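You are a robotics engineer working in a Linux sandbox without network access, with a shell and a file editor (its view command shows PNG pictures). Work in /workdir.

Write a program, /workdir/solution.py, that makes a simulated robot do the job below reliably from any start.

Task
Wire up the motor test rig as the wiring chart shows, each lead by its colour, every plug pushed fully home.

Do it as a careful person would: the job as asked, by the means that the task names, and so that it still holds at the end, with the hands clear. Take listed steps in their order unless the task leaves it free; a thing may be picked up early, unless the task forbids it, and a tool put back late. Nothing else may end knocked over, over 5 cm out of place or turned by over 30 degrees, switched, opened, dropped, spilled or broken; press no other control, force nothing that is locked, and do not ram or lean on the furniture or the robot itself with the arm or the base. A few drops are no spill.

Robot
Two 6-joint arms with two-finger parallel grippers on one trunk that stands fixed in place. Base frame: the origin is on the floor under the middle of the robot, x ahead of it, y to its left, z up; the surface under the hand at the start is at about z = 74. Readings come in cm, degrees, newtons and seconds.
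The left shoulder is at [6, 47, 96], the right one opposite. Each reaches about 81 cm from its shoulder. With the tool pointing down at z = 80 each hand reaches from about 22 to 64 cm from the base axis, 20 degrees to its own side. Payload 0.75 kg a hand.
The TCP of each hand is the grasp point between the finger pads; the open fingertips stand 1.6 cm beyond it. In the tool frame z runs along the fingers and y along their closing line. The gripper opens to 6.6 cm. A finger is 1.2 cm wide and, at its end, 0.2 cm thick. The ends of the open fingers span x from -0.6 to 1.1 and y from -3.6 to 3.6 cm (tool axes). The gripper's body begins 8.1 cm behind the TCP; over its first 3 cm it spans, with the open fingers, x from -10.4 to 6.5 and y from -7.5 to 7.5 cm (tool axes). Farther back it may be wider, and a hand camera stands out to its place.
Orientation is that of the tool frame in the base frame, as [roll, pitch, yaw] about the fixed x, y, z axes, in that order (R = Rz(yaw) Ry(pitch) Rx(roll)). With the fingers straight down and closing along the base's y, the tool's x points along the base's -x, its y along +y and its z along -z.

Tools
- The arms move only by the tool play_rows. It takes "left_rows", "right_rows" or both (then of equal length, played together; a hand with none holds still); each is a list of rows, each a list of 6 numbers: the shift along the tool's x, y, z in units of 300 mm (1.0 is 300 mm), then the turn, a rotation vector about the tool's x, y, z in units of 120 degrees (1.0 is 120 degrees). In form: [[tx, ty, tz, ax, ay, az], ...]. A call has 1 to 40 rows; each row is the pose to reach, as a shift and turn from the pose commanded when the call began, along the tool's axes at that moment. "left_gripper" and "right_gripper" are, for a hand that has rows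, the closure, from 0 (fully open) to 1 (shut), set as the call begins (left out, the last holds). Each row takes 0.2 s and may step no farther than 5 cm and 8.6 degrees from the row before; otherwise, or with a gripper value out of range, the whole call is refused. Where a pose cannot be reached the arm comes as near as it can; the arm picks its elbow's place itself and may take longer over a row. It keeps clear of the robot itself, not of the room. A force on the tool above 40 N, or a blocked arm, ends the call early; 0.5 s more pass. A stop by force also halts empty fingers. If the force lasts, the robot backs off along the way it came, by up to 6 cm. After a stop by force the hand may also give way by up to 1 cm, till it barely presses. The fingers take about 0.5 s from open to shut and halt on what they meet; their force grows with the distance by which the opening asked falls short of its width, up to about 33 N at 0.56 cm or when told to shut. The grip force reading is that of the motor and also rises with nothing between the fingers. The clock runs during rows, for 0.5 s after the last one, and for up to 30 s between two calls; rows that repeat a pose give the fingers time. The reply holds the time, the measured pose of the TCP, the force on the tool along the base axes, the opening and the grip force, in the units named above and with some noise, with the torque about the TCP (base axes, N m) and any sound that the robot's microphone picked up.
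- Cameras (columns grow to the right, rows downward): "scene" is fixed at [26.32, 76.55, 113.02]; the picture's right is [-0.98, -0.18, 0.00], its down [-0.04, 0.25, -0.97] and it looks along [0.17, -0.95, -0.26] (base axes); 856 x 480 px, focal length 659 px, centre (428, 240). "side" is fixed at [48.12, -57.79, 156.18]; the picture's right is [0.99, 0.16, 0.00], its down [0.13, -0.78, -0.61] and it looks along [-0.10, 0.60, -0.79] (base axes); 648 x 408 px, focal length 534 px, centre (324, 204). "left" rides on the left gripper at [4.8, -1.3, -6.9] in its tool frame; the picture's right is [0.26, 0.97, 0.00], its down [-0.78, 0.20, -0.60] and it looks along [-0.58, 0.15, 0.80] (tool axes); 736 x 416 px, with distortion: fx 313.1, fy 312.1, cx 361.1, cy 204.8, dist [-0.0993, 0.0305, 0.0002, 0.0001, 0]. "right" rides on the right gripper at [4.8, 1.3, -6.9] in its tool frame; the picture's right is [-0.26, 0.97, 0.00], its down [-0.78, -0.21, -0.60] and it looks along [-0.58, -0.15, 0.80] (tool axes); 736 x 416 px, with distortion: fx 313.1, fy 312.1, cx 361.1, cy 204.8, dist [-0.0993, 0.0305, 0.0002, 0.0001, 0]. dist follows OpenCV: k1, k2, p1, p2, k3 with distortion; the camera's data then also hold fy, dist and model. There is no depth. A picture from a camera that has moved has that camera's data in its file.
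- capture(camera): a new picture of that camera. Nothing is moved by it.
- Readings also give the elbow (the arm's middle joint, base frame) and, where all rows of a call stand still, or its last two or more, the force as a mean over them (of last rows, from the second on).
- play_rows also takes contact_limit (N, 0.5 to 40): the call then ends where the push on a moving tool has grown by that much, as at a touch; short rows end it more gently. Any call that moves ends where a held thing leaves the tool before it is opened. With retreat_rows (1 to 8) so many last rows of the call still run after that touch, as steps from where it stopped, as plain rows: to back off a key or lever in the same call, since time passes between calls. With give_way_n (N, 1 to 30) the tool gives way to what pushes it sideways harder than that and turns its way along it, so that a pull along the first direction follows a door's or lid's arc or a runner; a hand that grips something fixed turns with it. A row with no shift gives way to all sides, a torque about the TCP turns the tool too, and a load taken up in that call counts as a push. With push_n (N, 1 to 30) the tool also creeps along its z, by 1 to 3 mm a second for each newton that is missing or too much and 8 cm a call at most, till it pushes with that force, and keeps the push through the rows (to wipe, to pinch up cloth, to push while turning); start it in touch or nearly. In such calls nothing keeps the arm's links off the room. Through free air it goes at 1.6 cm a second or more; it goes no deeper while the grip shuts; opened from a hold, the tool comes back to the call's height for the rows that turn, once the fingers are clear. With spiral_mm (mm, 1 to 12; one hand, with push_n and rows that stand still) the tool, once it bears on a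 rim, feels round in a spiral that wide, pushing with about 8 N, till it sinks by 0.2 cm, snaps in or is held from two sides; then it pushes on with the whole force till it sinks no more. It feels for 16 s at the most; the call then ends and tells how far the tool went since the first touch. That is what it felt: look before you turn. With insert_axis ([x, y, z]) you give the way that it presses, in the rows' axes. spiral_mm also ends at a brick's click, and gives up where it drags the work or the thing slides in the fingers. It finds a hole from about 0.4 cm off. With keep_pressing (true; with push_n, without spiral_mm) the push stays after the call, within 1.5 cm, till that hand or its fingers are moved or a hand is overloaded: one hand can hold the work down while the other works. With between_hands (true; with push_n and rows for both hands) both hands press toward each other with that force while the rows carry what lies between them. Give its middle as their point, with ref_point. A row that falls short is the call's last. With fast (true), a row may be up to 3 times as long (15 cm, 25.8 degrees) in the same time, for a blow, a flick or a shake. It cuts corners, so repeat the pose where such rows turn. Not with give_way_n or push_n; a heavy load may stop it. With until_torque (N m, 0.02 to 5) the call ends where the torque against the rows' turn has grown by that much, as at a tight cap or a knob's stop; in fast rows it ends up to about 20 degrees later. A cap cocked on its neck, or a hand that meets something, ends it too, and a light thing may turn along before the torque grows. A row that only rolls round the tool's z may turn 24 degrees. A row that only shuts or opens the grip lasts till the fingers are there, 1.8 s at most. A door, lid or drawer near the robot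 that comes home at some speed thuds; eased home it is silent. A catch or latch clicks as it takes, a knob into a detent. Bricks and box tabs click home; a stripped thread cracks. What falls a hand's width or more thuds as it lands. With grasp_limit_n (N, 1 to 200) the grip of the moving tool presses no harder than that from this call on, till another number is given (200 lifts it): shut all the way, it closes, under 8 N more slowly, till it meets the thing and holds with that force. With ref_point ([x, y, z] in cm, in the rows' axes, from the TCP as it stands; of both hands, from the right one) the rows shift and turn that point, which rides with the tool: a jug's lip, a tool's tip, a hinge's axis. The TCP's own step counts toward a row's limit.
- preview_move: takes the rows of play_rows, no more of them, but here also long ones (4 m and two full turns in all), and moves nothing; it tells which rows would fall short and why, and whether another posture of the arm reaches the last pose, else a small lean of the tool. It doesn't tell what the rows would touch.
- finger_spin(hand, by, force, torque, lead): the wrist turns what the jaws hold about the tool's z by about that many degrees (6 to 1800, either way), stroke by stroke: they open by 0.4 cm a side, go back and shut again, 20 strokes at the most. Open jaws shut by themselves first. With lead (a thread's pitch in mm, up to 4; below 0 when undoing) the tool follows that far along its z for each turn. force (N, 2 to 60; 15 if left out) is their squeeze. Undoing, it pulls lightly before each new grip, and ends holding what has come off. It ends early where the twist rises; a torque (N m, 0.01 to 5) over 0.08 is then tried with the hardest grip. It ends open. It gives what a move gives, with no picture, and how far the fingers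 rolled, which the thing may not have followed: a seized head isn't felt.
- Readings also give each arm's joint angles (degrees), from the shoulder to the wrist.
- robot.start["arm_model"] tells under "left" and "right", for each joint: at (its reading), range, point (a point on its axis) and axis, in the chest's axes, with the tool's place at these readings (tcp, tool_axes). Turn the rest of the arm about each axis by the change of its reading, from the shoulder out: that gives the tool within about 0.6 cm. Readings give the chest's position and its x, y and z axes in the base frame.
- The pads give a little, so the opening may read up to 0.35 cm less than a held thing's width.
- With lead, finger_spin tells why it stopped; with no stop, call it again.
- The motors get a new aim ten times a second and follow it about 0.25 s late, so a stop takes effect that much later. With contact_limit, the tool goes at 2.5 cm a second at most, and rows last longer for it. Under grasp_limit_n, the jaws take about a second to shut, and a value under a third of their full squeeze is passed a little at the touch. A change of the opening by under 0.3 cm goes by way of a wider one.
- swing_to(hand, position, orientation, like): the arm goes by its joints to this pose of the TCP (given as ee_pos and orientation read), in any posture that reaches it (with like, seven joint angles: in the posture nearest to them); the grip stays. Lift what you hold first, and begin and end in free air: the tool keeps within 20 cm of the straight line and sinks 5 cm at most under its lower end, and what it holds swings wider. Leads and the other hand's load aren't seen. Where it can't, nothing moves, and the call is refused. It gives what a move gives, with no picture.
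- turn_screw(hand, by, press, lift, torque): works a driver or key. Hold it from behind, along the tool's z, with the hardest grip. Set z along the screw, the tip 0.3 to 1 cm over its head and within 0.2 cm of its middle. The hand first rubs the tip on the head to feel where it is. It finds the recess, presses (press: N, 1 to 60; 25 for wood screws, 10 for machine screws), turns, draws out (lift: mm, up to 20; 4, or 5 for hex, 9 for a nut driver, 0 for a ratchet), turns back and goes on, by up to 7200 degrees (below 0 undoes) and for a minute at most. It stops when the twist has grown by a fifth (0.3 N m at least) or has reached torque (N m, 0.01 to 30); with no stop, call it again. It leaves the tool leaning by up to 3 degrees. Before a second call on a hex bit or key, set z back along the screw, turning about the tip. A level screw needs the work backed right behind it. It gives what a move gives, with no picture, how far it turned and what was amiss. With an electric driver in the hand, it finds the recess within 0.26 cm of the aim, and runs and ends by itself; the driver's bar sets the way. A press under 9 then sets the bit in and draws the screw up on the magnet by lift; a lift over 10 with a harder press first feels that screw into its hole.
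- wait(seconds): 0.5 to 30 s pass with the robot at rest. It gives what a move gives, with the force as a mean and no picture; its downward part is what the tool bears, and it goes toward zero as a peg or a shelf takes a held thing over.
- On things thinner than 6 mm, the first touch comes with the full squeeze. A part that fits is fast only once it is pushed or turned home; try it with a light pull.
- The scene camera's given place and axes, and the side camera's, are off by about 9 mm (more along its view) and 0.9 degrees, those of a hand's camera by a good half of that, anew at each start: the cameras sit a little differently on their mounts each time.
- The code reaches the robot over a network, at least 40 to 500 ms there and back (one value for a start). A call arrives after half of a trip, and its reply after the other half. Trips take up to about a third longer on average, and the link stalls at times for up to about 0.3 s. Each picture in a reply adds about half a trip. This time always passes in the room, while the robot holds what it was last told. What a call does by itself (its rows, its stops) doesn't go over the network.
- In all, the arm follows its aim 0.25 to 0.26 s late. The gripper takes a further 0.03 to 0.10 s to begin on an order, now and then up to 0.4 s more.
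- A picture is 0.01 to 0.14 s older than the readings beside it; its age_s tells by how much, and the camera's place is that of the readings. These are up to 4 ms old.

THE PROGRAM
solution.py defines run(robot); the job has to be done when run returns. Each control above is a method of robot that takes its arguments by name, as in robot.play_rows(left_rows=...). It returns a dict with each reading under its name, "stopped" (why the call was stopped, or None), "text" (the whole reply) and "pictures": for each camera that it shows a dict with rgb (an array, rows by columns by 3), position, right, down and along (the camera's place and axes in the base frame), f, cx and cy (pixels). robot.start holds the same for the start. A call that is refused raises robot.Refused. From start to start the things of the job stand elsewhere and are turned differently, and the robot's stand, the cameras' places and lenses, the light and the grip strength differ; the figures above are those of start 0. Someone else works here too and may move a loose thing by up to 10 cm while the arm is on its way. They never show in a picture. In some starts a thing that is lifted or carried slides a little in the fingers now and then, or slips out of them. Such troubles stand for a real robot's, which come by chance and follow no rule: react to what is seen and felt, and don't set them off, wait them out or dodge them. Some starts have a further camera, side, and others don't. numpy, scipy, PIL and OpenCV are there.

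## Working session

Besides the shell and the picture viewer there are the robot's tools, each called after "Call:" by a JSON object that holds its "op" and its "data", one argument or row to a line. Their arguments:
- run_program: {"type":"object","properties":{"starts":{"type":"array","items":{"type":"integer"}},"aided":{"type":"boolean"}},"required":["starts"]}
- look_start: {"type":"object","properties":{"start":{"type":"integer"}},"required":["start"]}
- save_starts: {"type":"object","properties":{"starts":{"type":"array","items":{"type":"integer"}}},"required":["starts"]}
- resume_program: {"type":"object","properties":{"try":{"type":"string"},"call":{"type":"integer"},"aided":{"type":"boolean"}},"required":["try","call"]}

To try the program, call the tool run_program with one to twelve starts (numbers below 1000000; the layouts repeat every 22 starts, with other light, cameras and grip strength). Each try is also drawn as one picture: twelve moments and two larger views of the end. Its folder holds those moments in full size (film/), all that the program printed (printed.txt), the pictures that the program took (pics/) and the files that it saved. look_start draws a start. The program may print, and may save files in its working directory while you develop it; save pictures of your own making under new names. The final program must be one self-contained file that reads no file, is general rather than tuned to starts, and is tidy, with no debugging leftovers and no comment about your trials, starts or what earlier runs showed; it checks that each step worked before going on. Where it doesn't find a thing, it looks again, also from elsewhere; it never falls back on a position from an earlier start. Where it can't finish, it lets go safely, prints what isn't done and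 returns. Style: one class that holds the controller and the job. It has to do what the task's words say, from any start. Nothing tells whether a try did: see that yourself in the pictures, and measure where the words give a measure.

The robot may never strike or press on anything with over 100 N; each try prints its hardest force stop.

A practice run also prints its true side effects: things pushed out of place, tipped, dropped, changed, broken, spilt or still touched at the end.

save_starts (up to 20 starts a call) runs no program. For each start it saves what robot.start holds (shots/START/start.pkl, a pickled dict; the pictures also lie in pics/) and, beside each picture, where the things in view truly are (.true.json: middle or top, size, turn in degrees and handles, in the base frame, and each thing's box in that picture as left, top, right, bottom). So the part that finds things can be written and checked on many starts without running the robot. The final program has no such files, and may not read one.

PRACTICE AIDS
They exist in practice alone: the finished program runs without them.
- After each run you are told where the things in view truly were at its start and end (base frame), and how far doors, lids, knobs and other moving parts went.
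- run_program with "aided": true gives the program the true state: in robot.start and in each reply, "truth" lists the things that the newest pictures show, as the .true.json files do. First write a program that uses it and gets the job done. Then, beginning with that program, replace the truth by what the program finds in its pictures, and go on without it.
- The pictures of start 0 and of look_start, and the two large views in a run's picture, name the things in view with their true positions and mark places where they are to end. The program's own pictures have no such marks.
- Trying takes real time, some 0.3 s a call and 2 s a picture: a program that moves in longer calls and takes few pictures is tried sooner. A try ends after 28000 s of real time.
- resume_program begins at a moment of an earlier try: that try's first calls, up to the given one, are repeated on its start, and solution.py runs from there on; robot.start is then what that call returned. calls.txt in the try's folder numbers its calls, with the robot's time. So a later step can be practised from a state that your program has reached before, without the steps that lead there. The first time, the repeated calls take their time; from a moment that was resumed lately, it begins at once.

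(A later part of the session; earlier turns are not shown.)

```bash
cd /workdir; cat dev/p4_class.py
```

```text
from p3_reach import *
from p3_chart import *

# What each joint trails its command by through friction, and the least turn worth reversing for.
JOINT_LAG = np.array([0.14, 1.15, 0.47, 0.18, 0.24, 0.14])
JOINT_STEP = np.array([0.04, 0.12, 0.15, 0.12, 0.12, 0.2])
JOINT_PLAY = np.array([0.04, 0.04, 0.04, 0.12, 0.12, 0.12])
JOINT_SAG = np.array([0, 0.03, 0, 0, 0, 0])  # degrees for each cm that the wrist stands out
JOINT_STIFFNESS = np.array([4.0, 3.5, 6.0, 1.1, 3.5, 3.0])  # N m a degree

UNKNOWNS = {"rig": np.s_[0:6], ("left", "joints"): np.s_[6:12], ("left", "mount"): np.s_[12:18],
            ("right", "joints"): np.s_[18:24], ("right", "mount"): np.s_[24:30]}
ARM_SIGMA = np.r_[1.0, 0.5, 0.5, 2.5, 2.5, 2.5, 0.38, 0.38, 0.7, np.radians([0.4] * 3)]
# How far off the rig may be: before it is found, after a press on a plug, and after a knock.
RIG_UNKNOWN = spread((4, 4, 1), (0.05, 0.05, 5))
RIG_PRESSED = spread((0.08, 0.04, 0), (0, 0, 0.12))
RIG_KNOCKED = spread((0.8, 0.6, 0), (0, 0, 1.5))
POSTURE_DOUBT = spread(0.15, 0.15)  # how far off a hand may be in a posture that is new to it

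# Places of the hands in the base frame: x, y outward, z, yaw inward and pitch. The first is for resting.
LOOKOUTS = [(28, 36, 105, 46, 44), (27, 20, 104, 20, 40), (28, 42, 104, 15, 40), (27, 8, 104, 35, 30)]
PICK_OPENING, RELEASE_OPENING = 2.5, 2.2
HOME_DEPTH, LEAST_DEPTH = 1.77, 1.52
PLUG_SCORE, SURE_SCORE = 0.6, 0.78
HOVER, STAND_OFF, OVER_CABLES = 5.0, 3.2, 8.0
GRIP_PITCHES = (21, 27, 33, 39)
RELAY_COST = 12.0
AIM_OFFSETS = [(0, 0), (0, 0), (0, 0), (0, 0.2), (0, -0.2), (0.2, 0), (-0.2, 0), (0, 0)]
# From the rig's ends inward, so that no plug has to cross a lead that lies on its own cable.
ORDER = ("voltmeter -", "voltmeter +", "motor S-", "motor S+", "supply -", "supply +", "ammeter IN",
         "motor -", "motor +", "ammeter OUT")
ROW_UNITS = np.r_[[30.0] * 3, [np.radians(120)] * 3]


def sag(joints):
    """How far the joints give under the arm's own weight."""
    dip, bend = np.radians(joints[1:3])
    return JOINT_SAG * (UPPER_ARM * np.cos(dip) + FOREARM * np.cos(dip + bend))


class Wiring:
    """Finds the rig, reads its chart and plugs in the leads, one hand at a time."""

    def __init__(self, robot):
        self.robot = robot
        self.reading = robot.start
        self.first_view = {hand: make_view(robot.start["pictures"][hand]) for hand in HANDS}
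        self.command = {hand: self.joints(hand) for hand in HANDS}
        self.way = {hand: np.zeros(6) for hand in HANDS}
        self.resting = set()
        self.rig_guess = np.eye(4)
        self.reset_calibration()
        self.blind_looks = 0
        self.astray = False
        self.white = {}
        self.chart = {}
        self.plugged = {}
        self.home = set()
        self.loose = {colour: [] for colour in TINTS}
        self.missed = []
        self.lost = set()
        self.held = None
        self.sounds = ""
        self.focus = np.eye(4)

    # ------------------------------------------------------------------------------ calibration

    def reset_calibration(self):
        self.covariance = np.diag(np.r_[np.full(6, 1e-4), ARM_SIGMA, ARM_SIGMA] ** 2)
        self.errors = np.zeros(len(self.covariance))
        self.prior = self.errors.copy(), inv(self.covariance)
        self.sightings = []
        self.finger_looks = {hand: 0 for hand in HANDS}
        self.residual = {hand: np.eye(4) for hand in HANDS}

    def joints(self, hand):
        rot = Rotation.from_euler("xyz", self.reading[f"{hand}_orientation"], degrees=True).as_matrix()
        return inverse(hand, frame(rot, self.reading[f"{hand}_ee_pos"]))

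    def opening(self, hand):
        return self.reading[f"{hand}_grip_width"]

    def rig(self):
        return self.rig_guess @ twist_to_pose(self.errors[UNKNOWNS["rig"]])

    def mount(self, hand):
        return nominal_mount(hand) @ twist_to_pose(self.errors[UNKNOWNS[hand, "mount"]])

    def tool_at(self, hand, joints):
        """Where the tool truly is, in the rig frame, at these joint readings."""
        return self.residual[hand] @ inv(self.rig()) @ forward(hand, joints + self.errors[UNKNOWNS[hand, "joints"]])

    def tool(self, hand):
        return self.tool_at(hand, self.joints(hand))

    def joints_for(self, hand, tool):
        """Joint readings at which the tool truly is at a pose in the rig frame."""
        return inverse(hand, self.rig() @ inv(self.residual[hand]) @ tool) - self.errors[UNKNOWNS[hand, "joints"]]

    def predict(self, hand, joints):
        """Pose of the rig (of the fingers, without joints) in a hand's camera.

        Also gives its slopes against the unknowns and the scatter of single pictures.
        """
        slopes = np.zeros((6, len(self.errors)))
        if joints is None:
            slopes[:, UNKNOWNS[hand, "mount"]] = -adjoint(self.mount(hand))
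            return inv(self.mount(hand)), slopes, spread(0.02, 0.15)
        joints, to_rig = joints + self.errors[UNKNOWNS[hand, "joints"]], inv(self.rig())
        tool, twists = to_rig @ forward(hand, joints), adjoint(to_rig) @ joint_twists(hand, joints)
        camera = tool @ self.mount(hand)
        slopes[:, UNKNOWNS["rig"]] = np.eye(6)
        slopes[:, UNKNOWNS[hand, "joints"]] = -twists
        slopes[:, UNKNOWNS[hand, "mount"]] = -adjoint(camera)
        scatter = twists * JOINT_PLAY ** 2 @ twists.T + adjoint(tool) @ spread(0.04, 0.08) @ adjoint(tool).T
        return inv(camera), slopes, scatter

    def calibrate(self, hand, joints, fit):
        """Add a sighting, and fit the rig's place, the joints' offsets and the cameras' mounts to all."""
        self.sightings.append((hand, joints, fit))
        for tolerance in (200, 40, 20):
            expected, normal = self.prior
            pull = normal @ (expected - self.errors)
            for *seen_from, sighting in self.sightings:
                pose, slopes, scatter = self.predict(*seen_from)
                weight = np.linalg.solve(np.eye(6) + sighting.information @ scatter, sighting.information)
                misfit = pose_to_twist(inv(pose) @ sighting.pose)
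                if sighting is not fit or tolerance < 200:
                    weight = weight / (1 + misfit @ weight @ misfit / tolerance)
                normal = normal + slopes.T @ weight @ slopes
                pull = pull + slopes.T @ weight @ misfit
            self.covariance = inv(normal)
            self.errors = self.errors + self.covariance @ pull

    def unsettle(self, doubt):
        """Allow for the rig having slid; the sightings so far go into the prior."""
        rig = UNKNOWNS["rig"]
        self.rig_guess, self.errors[rig] = self.rig(), 0
        self.covariance[rig, rig] += doubt
        self.prior, self.sightings = (self.errors.copy(), inv(self.covariance)), []

    def match(self, view, hand, joints, outline, doubt=0):
        prior, slopes, scatter = self.predict(hand, joints)
        return search_outline(view, outline, prior, slopes @ self.covariance @ slopes.T + scatter + doubt)

    def learn_mount(self, view, hand):
        fit = self.match(view, hand, None, finger_outline(hand, self.opening(hand)))
        if fit.share > 0.7:
            self.calibrate(hand, None, fit)
            self.finger_looks[hand] += 1

    # ------------------------------------------------------------------------------------ sight

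    def capture(self, hand):
        """A new picture of a hand's camera, with the fingers and what they hold masked."""
        view = make_view(self.robot.capture(camera=hand)["pictures"][hand])
        if self.held is None and self.opening(hand) > 2 and self.finger_looks[hand] < 6:
            self.learn_mount(view, hand)
        solids = [carry(inv(self.mount(hand)), solid) for solid in finger_solids(self.opening(hand))]
        view.fingers = {side: cover(view, pair, 2) for side, pair in ((1, solids[:2]), (-1, solids[2:]))}
        view.hidden = view.fingers[1] | view.fingers[-1]
        return view

    def look(self, hand, view=None):
        """A picture placed against the rig's edges: view.rig is the rig's pose in the camera."""
        view, joints = view or self.capture(hand), self.joints(hand)
        fingers = view.hidden
        plugs = [self.predict(hand, joints)[0] @ at_socket(*seated) for seated in self.plugged.items()]
        plugs += [inv(self.mount(hand)) @ self.held.pose] if self.held else []
        view.hidden = fingers | cover(view, [carry(plug, plug_solid()) for plug in plugs], 3)
        fit = self.match(view, hand, joints, RIG_OUTLINE)
        if fit.share < 0.8:
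            wider = self.match(view, hand, joints, RIG_OUTLINE, POSTURE_DOUBT)
            fit = wider if wider.matched > 1.12 * fit.matched + 1 else fit
        if fit.share < 0.6:
            wider = self.match(view, hand, joints, RIG_OUTLINE, RIG_KNOCKED)
            if wider.share > 0.7 and wider.matched > max(1.4 * fit.matched, 40):
                self.unsettle(RIG_KNOCKED)
                fit = wider
        trusted = fit.share > 0.5 and fit.matched >= 25 or fit.share > 0.7 and fit.matched >= 10
        view.hidden, view.matched = fingers, fit.matched * trusted
        self.blind_looks = 0 if view.matched else self.blind_looks + 1
        self.astray = not view.matched and (self.astray or fit.seen > 80)
        if view.matched:
            self.calibrate(hand, joints, fit)
        expected = self.predict(hand, joints)[0]
        view.rig = fit.pose if view.matched else expected
        self.residual[hand] = inv(view.rig) @ expected
        self.white[hand] = view.white = board_colour(view, self.white.get(hand))
        return view

    def check_rig(self):
        """Raises if many of the rig's edges should have shown in a picture and did not."""
        if self.astray:
            raise RuntimeError("the rig is not where it was")

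    def look_at(self, target, distance, yaw, pitch, hands=HANDS, opening=FULL_OPENING):
        """Look at a point from about that far and that way, in the half of the picture that is free."""
        turns, tips, nearer = grid(np.arange(-75, 76, 15), np.arange(-15, 16, 5), (1.0, 0.85, 1.15))
        rot = tool_rotation(yaw + turns, pitch + tips)
        options = []
        for hand in hands:
            aim = carry(nominal_mount(hand), np.outer(distance * nearer, unit(np.array([0, -0.3, 1]))))
            tools = frame(rot, target - np.einsum("nij,nj->ni", rot, aim))
            costs = self.cost(hand, tools, opening, 3.5) + excess(5 - tools[:, 2, 3], 1)
            costs += (turns / 25) ** 2 + (tips / 8) ** 2 + ((nearer - 1) / 0.15) ** 2
            options.append((costs.min() + (hand in self.resting), hand, tools[costs.argmin()]))
        cost, hand, tool = min(options, key=lambda option: option[0])
        if not np.isfinite(cost):
            return None
        self.travel(hand, tool, opening)
        return self.look(hand)

    # ----------------------------------------------------------------------------------- motion

    def clearance(self, tools, opening):
        """Least gap between the gripper, at each of these poses, and its surroundings."""
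        boxes = OBSTACLES + [((2.5, SOCKETS[socket] - 0.6, 3.3), (7, SOCKETS[socket] + 0.6, 4.5))
                             for socket in self.plugged]
        body, fingers = carry(tools, GRIPPER_BODY), carry(tools, finger_cloud(opening))
        return np.min([box_gap(body, boxes) - 0.5, box_gap(carry(self.rig(), body), STAND) - 0.5,
                       box_gap(fingers, boxes), box_gap(carry(self.rig(), fingers), STAND),
                       body[..., 2].min(-1) - 1.8], 0)

    def cost(self, hand, tools, opening, room=1.0):
        """How unfit tool poses are, by the arm's posture and by the room around the gripper."""
        costs = strain(self.joints_for(hand, tools))
        reachable = np.isfinite(costs)
        gaps = self.clearance(tools[reachable], opening)
        tight = excess(1 - gaps / room, 0.5) + excess(0.55 - gaps / room, 0.12)
        costs[reachable] += np.where(gaps < (room - 1) / 3, np.inf, tight)
        return costs

    def paced(self, hand, path, pace):
        """Joint waypoints cut into steps of at most pace cm and a like turn."""
        steps = []
        for start, end in zip([self.joints(hand)] + path, path):
            poses = forward(hand, np.linspace(start, end, 7))
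            twists = np.array([pose_to_twist(step) for step in inv(poses[:-1]) @ poses[1:]])
            size = 6 * max(norm(twists[:, :3], axis=1).max() / pace,
                           np.degrees(norm(twists[:, 3:], axis=1).max()) / min(3 * pace, 6.0))
            count = int(max(size, np.abs(end - start).max() / 10)) + 1
            steps += list(np.linspace(start, end, count + 1)[1:])
        return steps

    def lead(self, hand, steps):
        """Commands that make the joints, which trail by their friction, pass through the steps."""
        at, way, commands = self.joints(hand), self.way[hand], []
        lag = self.command[hand] - at + sag(at)
        for joints in steps:
            new_way = np.where(np.abs(joints - at) > JOINT_STEP, np.sign(joints - at), way)
            lag, way = lag + (new_way - way) * JOINT_LAG, new_way
            at = np.where((joints - at) * way > 0, joints, at)
            commands.append(at + lag - sag(at))
        self.way[hand] = way
        return commands

    def play(self, hand, commands, opening=None):
        """Send joint commands as rows; raises where the arm is stopped or the held plug is lost."""
        self.resting.discard(hand)
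        options = {} if opening is None else {f"{hand}_gripper": float(1 - opening / FULL_OPENING)}
        rows = list(self.bridged(hand, commands))
        for first in range(0, len(rows), 40):
            steps = inv(forward(hand, self.command[hand])) @ forward(hand, np.array(rows[first:first + 40]))
            options[f"{hand}_rows"] = [(pose_to_twist(step) / ROW_UNITS).tolist() for step in steps]
            self.reading = self.robot.play_rows(**options)
            self.command[hand] = rows[first:first + 40][-1]
            self.sounds += str(self.reading.get("heard") or "")
            if self.held and self.opening(hand) < 0.6:
                self.held = None
                problem = "the plug slipped out of the fingers"
            else:
                problem = self.reading["stopped"]
            if self.reading["stopped"]:
                self.command[hand], self.way[hand] = self.joints(hand), np.zeros(6)
            if problem:
                raise RuntimeError(problem)

    def bridged(self, hand, commands):
        """The commands, with rows put in where one would step too far."""
        for start, end in zip([self.command[hand]] + commands, commands):
            step = pose_to_twist(inv(forward(hand, start)) @ forward(hand, end))
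            count = int(max(norm(step[:3]) / 4.7, np.degrees(norm(step[3:])) / 8.0)) + 1
            yield from np.linspace(start, end, count + 1)[1:]

    def move(self, hand, path, pace, opening=None):
        commands = self.lead(hand, self.paced(hand, path, pace))
        self.play(hand, commands + commands[-1:], opening)

    def glide(self, hand, tool, pace=0.6, opening=None):
        self.move(hand, [self.joints_for(hand, tool)], pace, opening)

    def travel(self, hand, tool, opening=None):
        """Go to a far pose by the lowest way that keeps clear, after sending the other hand to rest."""
        for other in set(HANDS) - {hand} - self.resting:
            self.rest(other)
        self.follow_route(hand, tool, opening)

    def follow_route(self, hand, goal, opening=None):
        self.check_command(hand)
        path = self.route(hand, goal, max(opening or 0, self.opening(hand)))
        self.move(hand, path, 2.5 if self.held else 3.5, opening)

    def check_command(self, hand):
        """The robot resets its aim after a hard touch; a free arm that is far off its command shows that."""
        joints = self.joints(hand)
        expected = joints + self.way[hand] * JOINT_LAG - sag(joints)
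        gap = pose_to_twist(inv(forward(hand, expected)) @ forward(hand, self.command[hand]))
        if norm(gap[:3]) > 2 or norm(gap[3:]) > np.radians(2.5):
            self.command[hand] = expected

    def route(self, hand, goal, opening):
        ends, options = [self.tool(hand), goal], []
        rises = [max(OVER_CABLES + 1 - tool[2, 3], 0) * (norm((ends[0] - goal)[:2, 3]) > 4) for tool in ends]
        for back, up in ((0, 0), (0, 2), (2, 4), (5, 7), (8, 12)):
            for lifts in ((1, 0), (0, 1), (1, 1)):
                vias = [shift(-back * lift, 0, rise + up * lift) @ tool
                        for tool, rise, lift in zip(ends, rises, lifts) if rise + up * lift > 1]
                path = [self.joints_for(hand, tool) for tool in vias + [goal]]
                fit = np.isfinite([strain(joints) for joints in path[:-1]]).all()
                options.append((max(self.crowding(hand, path, opening), 0.2) + 10 * (not fit), path))
                if options[-1][0] <= 0.2:
                    return path
        return min(options, key=lambda option: option[0])[1]

    def crowding(self, hand, path, opening):
        """By how much a path comes nearer to anything than it should; near its ends it may come close."""
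        legs = [np.linspace(start, end, 12) for start, end in zip([self.joints(hand)] + path, path)]
        tools = self.tool_at(hand, np.vstack(legs))
        gaps = np.minimum(self.clearance(tools, opening), carry(tools, finger_cloud(opening))[..., 2].min(1) - 1)
        if self.held:
            gaps = np.minimum(gaps, box_gap(carry(tools @ self.held.pose, PIN_TIP[None]), OBSTACLES) - 1)
        gone = np.r_[0, np.cumsum(norm(np.diff(tools[:, :3, 3], axis=0), axis=1))]
        wanted = np.minimum(2.5, np.minimum(gaps[0] + 0.3 * gone, gaps[-1] + 0.3 * (gone[-1] - gone)))
        return (wanted - gaps).max()

    def lookout(self, hand, number):
        x, y, z, yaw, pitch = LOOKOUTS[number]
        return frame(tool_rotation(-SIDE[hand] * yaw, pitch), (x, SIDE[hand] * y, z))

    def rest(self, hand):
        self.follow_route(hand, self.tool_at(hand, inverse(hand, self.lookout(hand, 0))))
        self.resting.add(hand)

    def set_fingers(self, hand, opening):
        self.play(hand, [self.command[hand]] * 3, opening)

    # ---------------------------------------------------------------------------- getting ready

    def find_rig(self):
        """Find the rig by the ammeter's yellow face, from one lookout after another."""
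        self.unsettle(RIG_UNKNOWN)
        for number in range(len(LOOKOUTS)):
            for hand in HANDS:
                self.move(hand, [inverse(hand, self.lookout(hand, number))], 3.5)
                view, joints = self.capture(hand), self.joints(hand)
                camera, fits = forward(hand, joints) @ self.mount(hand), []
                for self.rig_guess in rig_guesses(view, camera):
                    fit = self.match(view, hand, joints, RIG_OUTLINE)
                    fits.append((fit.matched * (fit.share > 0.6), self.rig_guess))
                matched, self.rig_guess = max(fits, key=lambda fit: fit[0], default=(0, self.rig_guess))
                if matched > 150 and self.look(hand, view).matched:
                    return
                self.move(hand, [inverse(hand, self.lookout(hand, 0))], 3.5)
        raise RuntimeError("the rig was not found")

    def learn_arm(self, hand):
        """Look at the rig from several postures, nearer each time, to learn how the arm truly stands."""
        side, good = SIDE[hand], 0
        for y, distance, yaw, pitch in ((14, 36, -25, 25), (12, 28, 0, 10), (20, 22, 10, 25), (4, 22, -55, 25),
                                        (14, 30, -10, 20), (20, 30, -30, 15), (8, 26, -30, 20)):
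            view = self.look_at((2, side * y, 0), distance, side * yaw, pitch, [hand])
            good += view is not None and view.matched > 80
            if good == 4:
                return
        raise RuntimeError(f"the {hand} camera does not make out the rig")
```

```bash
cd /workdir; cat dev/p5_job.py
```

```text
    def read_chart(self):
        for aside, distance, yaw in ((0, 42, 0), (10, 46, -20), (-10, 46, 20), (0, 36, 25), (0, 50, -30)):
            view = self.look_at(CHART_AT + (0, aside, 0), distance, yaw, 56)
            self.chart = view and chart_colours(view) or {}
            if self.chart:
                return
        raise RuntimeError("the chart could not be read")

    # ------------------------------------------------------------------------------ loose plugs

    def note_plugs(self, view, colour):
        """Bring the list of a colour's loose plugs up to date; gives those that the picture shows whole."""
        self.check_rig()
        seated = [carry(view.rig @ at_socket(*plug), plug_solid()) for plug in self.plugged.items()]
        view = altered(view, hidden=view.hidden | cover(view, seated, 2))
        plugs = [plug for plug in find_plugs(view, colour) if plug.score > (PLUG_SCORE if plug.whole else SURE_SCORE)]
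        sure = [plug.pose for plug in plugs if plug.whole and plug.score > SURE_SCORE]
        unseen = [pose for pose in self.loose[colour] if apart(pose, inv(view.rig)) > 25
                  or not in_sight(view, carry(view.rig @ pose, plug_solid()))[1].all()]
        poses = sure + unseen + [plug.pose for plug in plugs]
        poses = [pose for k, pose in enumerate(poses) if all(apart(pose, other) > 2 for other in poses[:k])]
        self.loose[colour] = poses[:len(self.vacant(colour))]
        return [plug.pose for plug in plugs if plug.whole]

    def forget(self, colour, plug):
        self.loose[colour] = [pose for pose in self.loose[colour] if apart(pose, plug) > 1]

    def survey(self, colours, x, y, distance, yaw=0):
        view = self.look_at((x, y, 0), distance, yaw, 8)
        for colour in colours if view else ():
            self.note_plugs(view, colour)

    def locate(self, colour):
        """Search for the loose plugs of a colour; after two looks, one of them will do."""
        wide = [(-7, y, 27, 0) for y in range(-27, 28, 9)]
        close = [(x, y, 19, yaw) for y in range(-30, 31, 12) for x, yaw in ((0, 0), (-11, -np.sign(y) * 50))]
        around = [(-20, y, 22, 0) for y in (-27, -9, 9, 27)] + [(-6, y, 22, 0) for y in (-41, 41)]
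        spots = [spot for spots in (wide, close + around)
                 for spot in sorted(spots, key=lambda spot: norm(spot[:2] - self.focus[:2, 3]))]
        for looks, spot in enumerate(spots):
            if len(self.loose[colour]) >= (len(self.vacant(colour)) if looks < 2 else 1):
                break
            self.survey([colour], *spot)
        if not self.loose[colour]:
            self.lost.add(colour)
            raise RuntimeError(f"no loose {colour} plug was found")
        return self.loose[colour]

    def plug_for(self, socket):
        """The loose plug that goes to a socket without crossing the ends of its lead."""
        colour = self.colour_of(socket)
        plugs = self.locate(colour)
        side = SOCKETS[socket] - np.mean([SOCKETS[end] for end in self.chart[colour]])
        leftward = sum(plug[:3, 1] for plug in plugs)
        return max(plugs, key=lambda plug: side * plug[:3, 3] @ leftward)

    def vacant(self, colour):
        return set(self.chart[colour]) - set(self.plugged)

    # ------------------------------------------------------------------------------- planning

    def best_grasp(self, hand, plug, tool):
        """Cost and pose, in the plug's frame, of the best way to take a lying plug in that grip."""
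        skew, roll = grid(np.arange(-20, 21, 5), np.arange(-20, 21, 5))
        grasps = frame(turn(2, skew) @ turn(0, roll)) @ tool
        costs = self.cost(hand, plug @ grasps, PICK_OPENING) + (skew / 9) ** 2 + (roll / 11) ** 2
        costs += strain(self.joints_for(hand, plug @ grasps @ shift(z=-HOVER))) / 2
        return costs.min(), grasps[costs.argmin()]

    def edges_in_sight(self, hand, tools):
        """How many samples of the rig's outline a hand that holds a plug sees from each of these poses."""
        solids = [carry(inv(self.mount(hand)), solid) for solid in finger_solids(2 * BARREL_R)]
        view = altered(self.first_view[hand], hidden=cover(self.first_view[hand], solids, 4))
        return in_sight(view, carry(inv(tools @ self.mount(hand)), RIG_OUTLINE[:, 0]))[1].sum(-1)

    def best_roll(self, hand, socket, tool):
        """Cost and roll about the pin of the best way to push a plug home in that grip."""
        rolls = np.arange(-45.0, 46, 5)
        home, start = (at_socket(socket, depth, rolls) @ tool for depth in (HOME_DEPTH, -HOVER))
        costs = self.cost(hand, home, RELEASE_OPENING - 0.4) + strain(self.joints_for(hand, start))
        costs += (rolls / 25) ** 2 + excess(60 - self.joints_for(hand, home)[:, 2], 12)
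        costs += excess(58 - self.edges_in_sight(hand, shift(-3) @ home), 10)
        return costs.min(), rolls[costs.argmin()]

    def spot_costs(self, hand, spots, tool, plug):
        """Cost of laying a plug, which comes from a given pose, at each spot, or of taking it there.

        Spots near other loose plugs are dear, and so are those behind them, where their cables run.
        """
        others = [pose for poses in self.loose.values() for pose in poses if pose is not plug]
        costs = self.cost(hand, spots @ tool, PICK_OPENING)
        costs += strain(self.joints_for(hand, shift(z=HOVER) @ spots @ tool))
        for other in others:
            along, aside, _ = carry(inv(other), spots[:, :3, 3]).T
            costs += excess(7 - np.hypot(along, aside), 1) + excess(4 - np.abs(aside), 1) * (np.abs(along + 12) < 12)
        return costs + (norm(spots[:, :3, 3] - plug[:3, 3], axis=1) / 18) ** 2

    def plan(self, plug, socket):
        """Hand, grasp and grip for a plug, and a spot to lay it at where it can't go in directly."""
        ways = [(hand, grip(pitch), ((pitch - 27) / 7) ** 2) for hand, pitch in product(HANDS, GRIP_PITCHES)]
        grasps = [self.best_grasp(hand, plug, tool) for hand, tool, _ in ways]
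        pushes = [self.best_roll(hand, socket, tool)[0] + dislike for hand, tool, dislike in ways]
        options = [(cost + push, hand, grasp, tool, None)
                   for (hand, tool, _), (cost, grasp), push in zip(ways, grasps, pushes)]
        if min(option[0] for option in options) > RELAY_COST:
            spots = laying_spots()
            costs = [self.spot_costs(hand, spots, tool, plug) for hand, tool, _ in ways]
            onward = np.min([cost + push for cost, push in zip(costs, pushes)], 0)
            for (hand, tool, dislike), (cost, grasp), laying in zip(ways, grasps, costs):
                totals = RELAY_COST + cost + (dislike + laying) / 2 + onward
                options.append((totals.min(), hand, grasp, tool, spots[totals.argmin()]))
        cost, *plan = min(options, key=lambda option: option[0])
        if not np.isfinite(cost):
            self.forget(self.colour_of(socket), plug)
            raise RuntimeError("the plug lies out of reach")
        return plan

    # ------------------------------------------------------------------------------- handling

    def pick(self, hand, colour, plug, grasp, tool):
        """Go down on a lying plug, looking at it twice on the way, and lift it.

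        Its own cable can hide a plug from the hand that comes for it. One that is found in the
        same place again after that is taken without these looks.
        """
        over = plug @ shift(-0.8) @ grasp @ shift(z=-HOVER)
        self.travel(hand, over, PICK_OPENING)
        if apart(self.tool(hand), over) > 0.9:
            self.glide(hand, over)
        self.forget(colour, plug)
        view = self.look(hand)
        seen = [pose for pose in self.note_plugs(view, colour) if alike(pose, plug)]
        hidden = any(alike(pose, plug) for pose in self.missed)
        if not seen and not hidden:
            self.missed.append(plug)
            raise RuntimeError("the plug is not where it was")
        plug = (seen + [plug])[0]
        self.forget(colour, plug)
        left, right = np.minimum((room_beside(view, plug) + BARREL_R) / 2 - 0.1, PICK_OPENING / 2)
        grasp = shift(y=(left - right) / 2) @ grasp
        self.approach(hand, plug @ grasp, (3.3, 1.9), max(left + right, 1.8))
        near = fit_lying(tinted(self.look(hand), colour), plug)
        if near.score > 0.45 and alike(near.pose, plug):
            plug = near.pose
        elif not hidden:
            self.missed.append(plug)
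            raise RuntimeError("the plug is not between the fingers")
        self.approach(hand, plug @ grasp, (0.8, 0))
        self.take(hand, colour, plug, tool)
        self.held.origin = self.tool(hand)
        self.glide(hand, shift(z=HOVER) @ self.tool(hand), 1.5)
        self.check_held(hand)

    def approach(self, hand, goal, distances, opening=None):
        """Close in on a pose along the fingers, setting the aim right at each of these distances."""
        for distance in distances:
            self.glide(hand, goal @ shift(z=-distance), 0.8, opening)
        if 0.25 < apart(self.tool(hand), goal @ shift(z=-distance)) < 0.8:
            self.glide(hand, goal @ shift(z=-distance))

    def take(self, hand, colour, plug, tool):
        """Shut the fingers on a plug; it comes to lie between them, about as in the grip that is meant."""
        along, _, up = (tool @ inv(self.tool(hand)) @ plug)[:3, 3]
        self.set_fingers(hand, 0)
        if not 0.8 < self.opening(hand) < 1.3:
            raise RuntimeError("the fingers did not close on a plug")
        self.held = SimpleNamespace(colour=colour, pose=inv(tool) @ shift(along, 0, up), origin=None)

    def check_held(self, hand):
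        """Look how the plug now sits in the fingers, and where the hand is."""
        view = self.look(hand)
        self.check_rig()
        if self.held.colour != "black":
            view.hidden = view.fingers[-SIDE[hand]]
        pose, score = find_held(view, self.held.colour, inv(self.mount(hand)) @ self.held.pose)
        if score < 0.42:
            raise RuntimeError("the plug is not seen to sit well in the fingers")
        self.held.pose = self.mount(hand) @ pose

    def lay_down(self, hand, spot=None):
        """Put the held plug down: at a given spot, else where it was picked up, else at a free spot nearby."""
        tool, colour, goal = inv(self.held.pose), self.held.colour, self.held.origin
        if spot is None and goal is None:
            spots = laying_spots()
            spot = spots[self.spot_costs(hand, spots, tool, self.tool(hand) @ self.held.pose).argmin()]
        if spot is not None:
            goal = spot @ tool
        lowest = min(carry(goal, finger_cloud(self.opening(hand)))[:, 2].min(),
                     carry(goal @ self.held.pose, np.vstack([plug_solid(), PIN_TIP]))[:, 2].min())
        goal = shift(z=0.12 - lowest) @ goal
        self.travel(hand, shift(z=HOVER) @ goal)
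        self.look(hand)
        for height in (2.5, 1.0, 0):
            self.glide(hand, shift(z=height) @ goal, 0.8)
        self.focus = goal @ self.held.pose
        self.loose[colour] = [self.focus] + self.loose[colour][:1]
        self.note_plugs(self.let_go(hand), colour)

    def let_go(self, hand):
        """Open the fingers, draw back along them and look."""
        self.held = None
        self.set_fingers(hand, RELEASE_OPENING)
        self.glide(hand, self.tool(hand) @ shift(z=-HOVER), 0.9)
        return self.look(hand)

    # ------------------------------------------------------------------------------- plugging

    def pin(self, hand, socket):
        """The held pin's tip against a socket's mouth: depth, to the left and up."""
        return carry(self.tool(hand) @ self.held.pose, PIN_TIP) - (FACE_X, SOCKETS[socket], SOCKET_Z)

    def insert(self, hand, socket, sweep=False):
        """Bring the pin down before the socket and push it in; after a miss, aim a little to one side."""
        cost, roll = self.best_roll(hand, socket, inv(self.held.pose))
        if not np.isfinite(cost):
            raise RuntimeError(f"{socket} is out of reach in this grip")
        mouth = at_socket(socket, 0, roll)
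        over = shift(-STAND_OFF, 0, OVER_CABLES - SOCKET_Z) @ mouth
        self.travel(hand, over @ inv(self.held.pose))
        self.check_held(hand)
        if sweep:
            self.sweep(hand, mouth)
        self.advance(hand, shift(z=1) @ mouth, (-2.5,))
        for aside in AIM_OFFSETS:
            aim = shift(0, *aside) @ mouth
            for depths in ((-2.0,), (-1.4, -0.9)):
                self.advance(hand, aim, depths)
                self.check_held(hand)
            if self.blind_looks > 2:
                raise RuntimeError(f"{socket} is not made out")
            self.advance(hand, aim, (-0.4,))
            slack = self.slack(hand)
            if norm(self.pin(hand, socket)[1:] - aside) < 0.22:
                self.advance(hand, aim, (0.1, 0.65))
            if self.pin(hand, socket)[0] > 0.4:
                self.advance(hand, shift(0, *self.pin(hand, socket)[1:]) @ mouth, (1.0,))
                return self.leave(hand, socket, self.press(hand, socket, slack))
        raise RuntimeError(f"the plug did not go into {socket}")

    def sweep(self, hand, mouth):
        """Wipe the pin down past a socket, to clear away a cable that stands before it."""
        for depth, up in ((-2.2, 2.2), (-0.6, 2.0), (-0.6, -2.2), (-6, -2.2), (-6, 4), (-STAND_OFF, 4)):
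            self.advance(hand, shift(z=up) @ mouth, (depth,))

    def advance(self, hand, mouth, depths):
        for depth in depths:
            self.glide(hand, shift(depth) @ mouth @ inv(self.held.pose))

    def slack(self, hand):
        """How far the commands lie from the joints when these bear neither load nor friction."""
        return self.command[hand] - self.joints(hand) - self.way[hand] * JOINT_LAG

    def press(self, hand, socket, slack):
        """Press harder and harder till the plug snaps, then on to the stop; tells whether it snapped.

        The hand twists about the pin as it presses, so that the wrist does the moving: the
        friction of the large joints would read as force and stop the arm.
        """
        start, first = self.tool(hand) @ self.held.pose, self.pin(hand, socket)[0]

        def joints(ahead, twist):
            return self.joints_for(hand, shift(ahead) @ start @ frame(turn(0, twist * ahead)) @ inv(self.held.pose))

        def push(newtons):
            goal = joints(min(self.pin(hand, socket)[0] + 0.35, HOME_DEPTH + 0.2) - first, twist)
            command = goal + slack + self.give(hand, goal, newtons)
            unstopped = self.attempt(self.play, hand, [(self.command[hand] + command) / 2] + [command] * 3)
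            if not self.held:
                raise RuntimeError("the plug was lost")
            return unstopped

        twists = np.arange(-6.0, 6.1, 0.5)
        _, dips, bends = (joints(1, twists) - joints(0, 0)).T[:3]
        twist = twists[np.argmin(excess(dips, 0.3) + excess(-bends, 0.8) + (twists / 6) ** 2)]
        self.sounds = ""
        for newtons in (10, 16, 21, 26):
            pressed = push(newtons)
            if "snap" in self.sounds or not pressed:
                break
        if pressed and "snap" in self.sounds and self.pin(hand, socket)[0] < HOME_DEPTH + 0.15:
            pressed = push(newtons + 3)
        self.play(hand, [self.joints(hand) + slack * pressed] * 3)
        self.way[hand] = np.zeros(6)
        self.unsettle(RIG_PRESSED)
        return "snap" in self.sounds

    def pull_out(self, hand, socket, slack):
        """Draw the held plug out of its socket."""
        for newtons in (4, 8, 12, 16, 20):
            if self.pin(hand, socket)[0] > 1.0:
                goal = self.joints_for(hand, shift(-0.35) @ self.tool(hand))
                self.play(hand, [goal + slack + self.give(hand, goal, -newtons)] * 3)
        self.play(hand, [self.joints(hand) + slack] * 3)
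        self.glide(hand, shift(-7) @ self.tool(hand))
        del self.plugged[socket]

    def leave(self, hand, socket, snapped):
        """Let go of a plug in its socket and look how it sits."""
        self.plugged[socket] = min(self.pin(hand, socket)[0], HOME_DEPTH)
        if snapped:
            self.home.add(socket)
        self.inspect(socket, self.let_go(hand))

    def give(self, hand, joints, newtons):
        """By how much the soft joints give way when the pin presses with that force."""
        twists = np.degrees(joint_twists(hand, joints))
        pin = carry(forward(hand, joints) @ self.held.pose, PIN_TIP)
        levers = (twists[:3].T + np.cross(twists[3:].T, pin)) @ self.rig()[:3, 0] / 100
        return newtons * levers / JOINT_STIFFNESS

    def colour_of(self, socket):
        return next(colour for colour, sockets in self.chart.items() if socket in sockets)

    def inspect(self, socket, view):
        """Measure how deep a socket's plug sits, in this picture or else in new ones; gives the last."""
        plug, depths = at_socket(socket, HOME_DEPTH), []
        for yaw in (0, -35, 35, None):
            self.check_rig()
            if view and view.matched and apart(plug, inv(view.rig)) < 26:
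                depth, score = find_seated(view, self.colour_of(socket), socket)
                if score > 0.5:
                    depths.append(min(depth, HOME_DEPTH))
            if yaw is None or depths and (max(depths) > LEAST_DEPTH or socket not in self.home):
                break
            view = self.look_at(plug[:3, 3], 18, yaw, 12)
        self.plugged[socket] = max(depths, default=0)
        if self.plugged[socket] < LEAST_DEPTH:
            self.home.discard(socket)
        if not depths:
            print(f"No plug is seen in {socket}.")
            self.focus = plug
            del self.plugged[socket]
        return view

    def push_again(self, socket):
        """Press on a plug that is not home in a fresh grip; where that fails, put it in anew."""
        tools = [(hand, grip(pitch)) for hand, pitch in product(HANDS, GRIP_PITCHES[1:])]
        cost, roll, hand, tool = min((self.best_roll(hand, socket, tool) + (hand, tool) for hand, tool in tools),
                                     key=lambda option: option[0])
        if not np.isfinite(cost):
            raise RuntimeError(f"{socket} is out of reach")
        plug = at_socket(socket, self.plugged[socket], roll)
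        self.travel(hand, plug @ tool @ shift(z=-HOVER), RELEASE_OPENING)
        for distances in ((3.3, 1.9), (0.8, 0)):
            self.look(hand)
            self.check_rig()
            self.approach(hand, plug @ tool, distances)
        slack = self.slack(hand)
        self.take(hand, self.colour_of(socket), plug, tool)
        if self.press(hand, socket, slack):
            self.leave(hand, socket, True)
        else:
            self.pull_out(hand, socket, slack)
            self.insert(hand, socket, sweep=True)

    # -------------------------------------------------------------------------------- the job

    def connect(self, socket):
        """Take a plug to a socket, or to a spot from where it can go there."""
        self.focus = plug = self.plug_for(socket)
        hand, grasp, tool, spot = self.plan(plug, socket)
        self.pick(hand, self.colour_of(socket), plug, grasp, tool)
        if spot is None:
            self.insert(hand, socket)
        else:
            self.lay_down(hand, spot)

    def attempt(self, step, *arguments):
        """Take a step, and tell whether it went through."""
        try:
            step(*arguments)
            return True
        except (RuntimeError, self.robot.Refused) as problem:
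            print(f"Setback: {problem}")
            return False

    def free_hands(self):
        """After a failed step: lay down what is held, and lift the hands off the work."""
        for hand in set(HANDS) - self.resting:
            if self.held:
                if (self.tool(hand) @ self.held.pose)[0, 3] + PIN_END > FACE_X - 1.5:
                    self.glide(hand, shift(-3.5) @ self.tool(hand))
                self.lay_down(hand)
            elif self.opening(hand) < 2 or self.tool(hand)[2, 3] < HOVER:
                self.focus = self.tool(hand)
                self.let_go(hand)

    def find_rig_again(self):
        self.loose = {colour: [] for colour in TINTS}
        self.withdraw()
        self.find_rig()

    def withdraw(self):
        for hand in set(HANDS) - self.resting:
            self.rest(hand)

    def take_step(self, step, *arguments):
        """Attempt a step of the job; if it fails, free the hands and find the rig anew where it is lost."""
        if self.attempt(step, *arguments):
            return True
        any(self.attempt(self.free_hands) for _ in range(3))
        if (self.astray or self.blind_looks > 2) and not self.held:
            self.attempt(self.find_rig_again)
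        return False

    def prepare(self):
        self.reset_calibration()
        for hand in HANDS:
            self.learn_mount(self.first_view[hand], hand)
        self.find_rig()
        for hand in HANDS:
            self.learn_arm(hand)
        self.read_chart()
        self.survey(TINTS, -7, 0, 28)

    def wire(self, socket):
        for _ in range(7):
            if socket in self.home or self.colour_of(socket) in self.lost:
                return
            self.take_step(self.push_again if socket in self.plugged else self.connect, socket)

    def check_sockets(self):
        view = None
        for socket in [socket for socket in SOCKETS if socket in self.plugged]:
            view = self.inspect(socket, view)

    def work(self):
        if any(self.attempt(self.prepare) for _ in range(3)):
            for _ in range(3):
                self.lost.clear()
                for socket in ORDER:
                    self.wire(socket)
                if self.take_step(self.check_sockets) and self.home == set(SOCKETS):
                    break
            any(self.attempt(self.free_hands) for _ in range(3))
            any(self.attempt(self.withdraw) for _ in range(3))
        undone = [socket for socket in SOCKETS if socket not in self.home]
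        print(f"Not done: no plug is home in {', '.join(undone)}." if undone else "All ten plugs are home.")
```

```bash
cd /workdir; sed -n 230,275p runs/026_start2002/debug.txt | cut -c1-220; echo ......; sed -n 412,440p runs/026_start2002/debug.txt | cut -c1-220; echo; cat dev/shifty_driver.txt
```

```text
[170]  look left 81 0.83 at [-3.94  7.35  3.52] res [ 0.02  0.11 -0.05] [-0.17  0.   -0.24]
[171]  glide [-3.87  6.78  2.46] err [ 0.06 -0.11 -0.03]
[172]  glide [-3.81  6.42  1.75] err [ 0.03 -0.08  0.1 ]
[173]  fingers 1.03 29.9
[174]  glide [-3.74  6.22  6.86] err [-0.01 -0.12  0.27]
[175]  look left 91 0.93 at [-3.68  6.14  7.1 ] res [-0.03  0.03 -0.05] [-0.   -0.09 -0.11]
[175]    find_held black s 0.95 moved [ 0.07  0.01 -0.05] 0.03 e [ 0.04  0.06 -0.1 ] tilt -0.5 [0]
[175]  UNSETTLE 0.0
[175] SHIFT 6.993177552720268 2.416305976380509 held True
[175]   via [array([-10.7,   3.7,   9. ]), array([-2.1, 30.1, 13.3])]
[176]  travel left [-0.05 30.09  9.32] err [-1.28 -0.75 -0.59] q [-33. -47.  81.  26.  37. -46.]
[177]  look left 0 0.15 at [-1.34 29.34  8.74] res [-0.  0.  0.] [ 0.  0. -0.]
[177] SETBACK connect RuntimeError('the rig is not where it was')
[177]   via [array([-3.3, 29.3, 13. ]), array([-3.7,  6.2,  9. ])]
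[178]    >> stopped in row 9 (left hand): the force on the tool passed its limit at 40 N (the readings are from after the stop); the commanded pose is now the measured one None
[178] SETBACK free_hands RuntimeError('stopped in row 9 (left hand): the force on the tool passed its limit at 40 N (the readings are from after the stop); the commanded pose 
[178]   via [array([-3.7,  6.2,  9. ])]
[179]    >> stopped in row 4 (left hand): the force on the tool passed its limit at 40 N (the readings are from after the stop); the commanded pose is now the measured one None
[179] SETBACK free_hands RuntimeError('stopped in row 4 (left hand): the force on the tool passed its limit at 40 N (the readings are from after the stop); the commanded pose 
[179]   via [array([-3.7,  6.2,  9. ])]
[180]    >> stopped in row 6 (left hand): the force on the tool passed its limit at 40 N (the readings are from after the stop); the commanded pose is now the measured one None
[180] SETBACK free_hands RuntimeError('stopped in row 6 (left hand): the force on the tool passed its limit at 40 N (the readings are from after the stop); the commanded pose 
[181]  travel left [-15.16  10.06  17.01] err [ 0.16  0.02 -0.36] q [-56. -44.  55.  14.  69. -41.]
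[182]  look left 0 0.14 at [-15.    10.08  16.65] res [0. 0. 0.] [-0.  0.  0.]
[182] SETBACK connect RuntimeError('the rig is not where it was')
[182]   via [array([-3.7,  6.2,  9. ])]
[183]    >> stopped in row 15 (left hand): the force on the tool passed its limit at 42 N (the readings are from after the stop); the commanded pose is now the measured one None
[183] SETBACK free_hands RuntimeError('stopped in row 15 (left hand): the force on the tool passed its limit at 42 N (the readings are from after the stop); the commanded pose
[184]    >> stopped in row 3 (left hand): the force on the tool passed its limit at 57 N (the readings are from after the stop); the commanded pose is now the measured one None
[184] SETBACK free_hands RuntimeError('stopped in row 3 (left hand): the force on the tool passed its limit at 57 N (the readings are from after the stop); the commanded pose 
[185]    >> stopped in row 3 (left hand): the force on the tool passed its limit at 60 N (the readings are from after the stop); the commanded pose is now the measured one None
[185] SETBACK free_hands RuntimeError('stopped in row 3 (left hand): the force on the tool passed its limit at 60 N (the readings are from after the stop); the commanded pose 
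[186]  travel left [-15.16  10.06  17.01] err [ 0.01  0.17 -0.43] q [-56. -44.  56.  14.  69. -42.]
[187]  look left 0 0.13 at [-15.16  10.22  16.58] res [-0.  0.  0.] [ 0.  0. -0.]
[187] SETBACK connect RuntimeError('the rig is not where it was')
[187]   via [array([-3.7,  6.2,  9. ])]
[188]    >> stopped in row 15 (left hand): the force on the tool passed its limit at 42 N (the readings are from after the stop); the commanded pose is now the measured one None
[188] SETBACK free_hands RuntimeError('stopped in row 15 (left hand): the force on the tool passed its limit at 42 N (the readings are from after the stop); the commanded pose
[189]    >> stopped in row 3 (left hand): the force on the tool passed its limit at 63 N (the readings are from after the stop); the commanded pose is now the measured one None
[189] SETBACK free_hands RuntimeError('stopped in row 3 (left hand): the force on the tool passed its limit at 63 N (the readings are from after the stop); the commanded pose 
[190]    >> stopped in row 3 (left hand): the force on the tool passed its limit at 55 N (the readings are from after the stop); the commanded pose is now the measured one None
[190] SETBACK free_hands RuntimeError('stopped in row 3 (left hand): the force on the tool passed its limit at 55 N (the readings are from after the stop); the commanded pose 
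[191]  travel left [-15.16  10.06  17.01] err [ 0.06  0.2  -0.56] q [-56. -44.  56.  14.  68. -43.]
[192]  look left 0 0.14 at [-15.1   10.25  16.45] res [-0.  0. -0.] [ 0.  0. -0.]
[192] SETBACK connect RuntimeError('the rig is not where it was')
[192]   via [array([-3.7,  6.2,  9. ])]
......
[260] SETBACK free_hands RuntimeError('stopped in row 3 (left hand): the force on the tool passed its limit at 48 N (the readings are from after the stop); the commanded pose 
[261]  travel left [-15.16  10.06  17.01] err [-0.21  0.38 -0.57] q [-56. -45.  57.  14.  68. -43.]
[262]  look left 0 0.16 at [-15.38  10.43  16.44] res [-0.  0. -0.] [ 0.  0. -0.]
[262] SETBACK connect RuntimeError('the rig is not where it was')
[262]  UNSETTLE 0.0
[262] SHIFT -2.180951547002147 0.8837715499133264 held True
[262]   via [array([-3.7,  6.2,  9. ])]
[263]  travel left [-3.74  6.22  7.1 ] err [ 0.05 -0.29  0.73] q [-43. -27.  45. -19.  52.  63.]
[264]  look left 0 0.56 at [-3.7   5.93  7.83] res [ 0. -0.  0.] [-0. -0.  0.]
[265]  glide [-3.74  6.22  4.6 ] err [-0.03 -0.31 -0.04]
[266]  glide [-3.74  6.22  3.1 ] err [ 0.17 -0.49  1.45]
[267]  glide [-3.74  6.22  2.1 ] err [ 0.38 -0.63  2.43]
[268]    >> stopped in row 1 (left hand): the force on the tool passed its limit at 49 N (the readings are from after the stop); the commanded pose is now the measured one None
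[268] SETBACK free_hands RuntimeError('stopped in row 1 (left hand): the force on the tool passed its limit at 49 N (the readings are from after the stop); the commanded pose 
[269]  fingers 2.18 0.1
[270]  glide [-3.88  7.98  8.89] err [-0.09  0.09 -0.53]
[271]  look left 0 0.24 at [-3.97  8.06  8.36] res [ 0.  0. -0.] [-0. -0.  0.]
[272]  UNSETTLE 4.0
[274]    rig_guesses [array([43.51, -3.47])] true [48.1  -8.53]
[277]    rig_guesses [array([50.38, -8.02])] true [48.1  -8.53]
[277]  look right 505 0.96 at [-19.53 -26.94  28.95] res [0.02 0.02 0.01] [ 0.01 -0.16  0.01]
[279]  travel right [-13.7    8.34  17.65] err [0.04 0.16 1.05] q [ 62. -44.  51.  -6.  75.  47.]
[280]  look right 298 0.96 at [-13.78   8.58  18.69] res [-0.02 -0.03 -0.  ] [ 0.1  -0.03 -0.01]
[280]    find_plugs red [-10.67   6.2 ] -87/0 s0.88 e[-0.05  0.27 -0.01] [-14.28   6.23] -88/0 s0.87 e[-0.06  0.3  -0.01]
[280] PLAN ammeter IN left from [-14.28   6.23] -88 pitch 27 skew,roll [-0.  0.] spot None
[281]   via [array([-14.4,   9.5,   9. ])]
[282]  travel left [-14.41   9.55   6.21] err [ 0.58 -0.47  0.46] q [-55. -44.  79. -21.  33.  54.]
[283]  look left 35 0.92 at [-13.93   8.92   6.65] res [ 0.06  0.06 -0.03] [-0.02  0.01 -0.16]
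[283]    find_plugs red [-10.58   6.1 ] -90/0 s1.00 e[ 0.02  0.17 -0.01] [-14.17   6.07] -90/-0 s1.00 e[ 0.03  0.14 -0.01]

import sys; sys.path.insert(0,'/workdir/dev')
import wrap, sol, numpy as np
class Shifty(sol.Wiring):
    """Practice only: falsifies the believed place of the rig, as if someone had moved it."""
    rng=None; shifts=0; last=-99
    def travel(s,hand,tool,opening=None):
        s.rng=s.rng or np.random.default_rng(int(abs(s.robot.start['left_ee_pos'][0])*1000)+1)
        if s.shifts<3 and len(s.robot.log)>s.last+50 and s.rng.random()<0.07 and s.tool(hand)[2,3]>5:
            s.shifts+=1; s.last=len(s.robot.log)
            a=s.rng.uniform(0,6.28); d=s.rng.uniform(2,10)
            s.unsettle(np.zeros((6,6)))
            s.rig_guess=s.rig_guess@sol.shift(d*np.cos(a),d*np.sin(a))
            s.out('SHIFT',d*np.cos(a),d*np.sin(a),'held',bool(s.held))
        super().travel(hand,tool,opening)
def run(robot):
    near=any('rig' in t['name'] and t['centre'][0]<39 for t in robot.start['truth'])
    wrap.debug(robot,cls=None if near else Shifty,limit=650)
```

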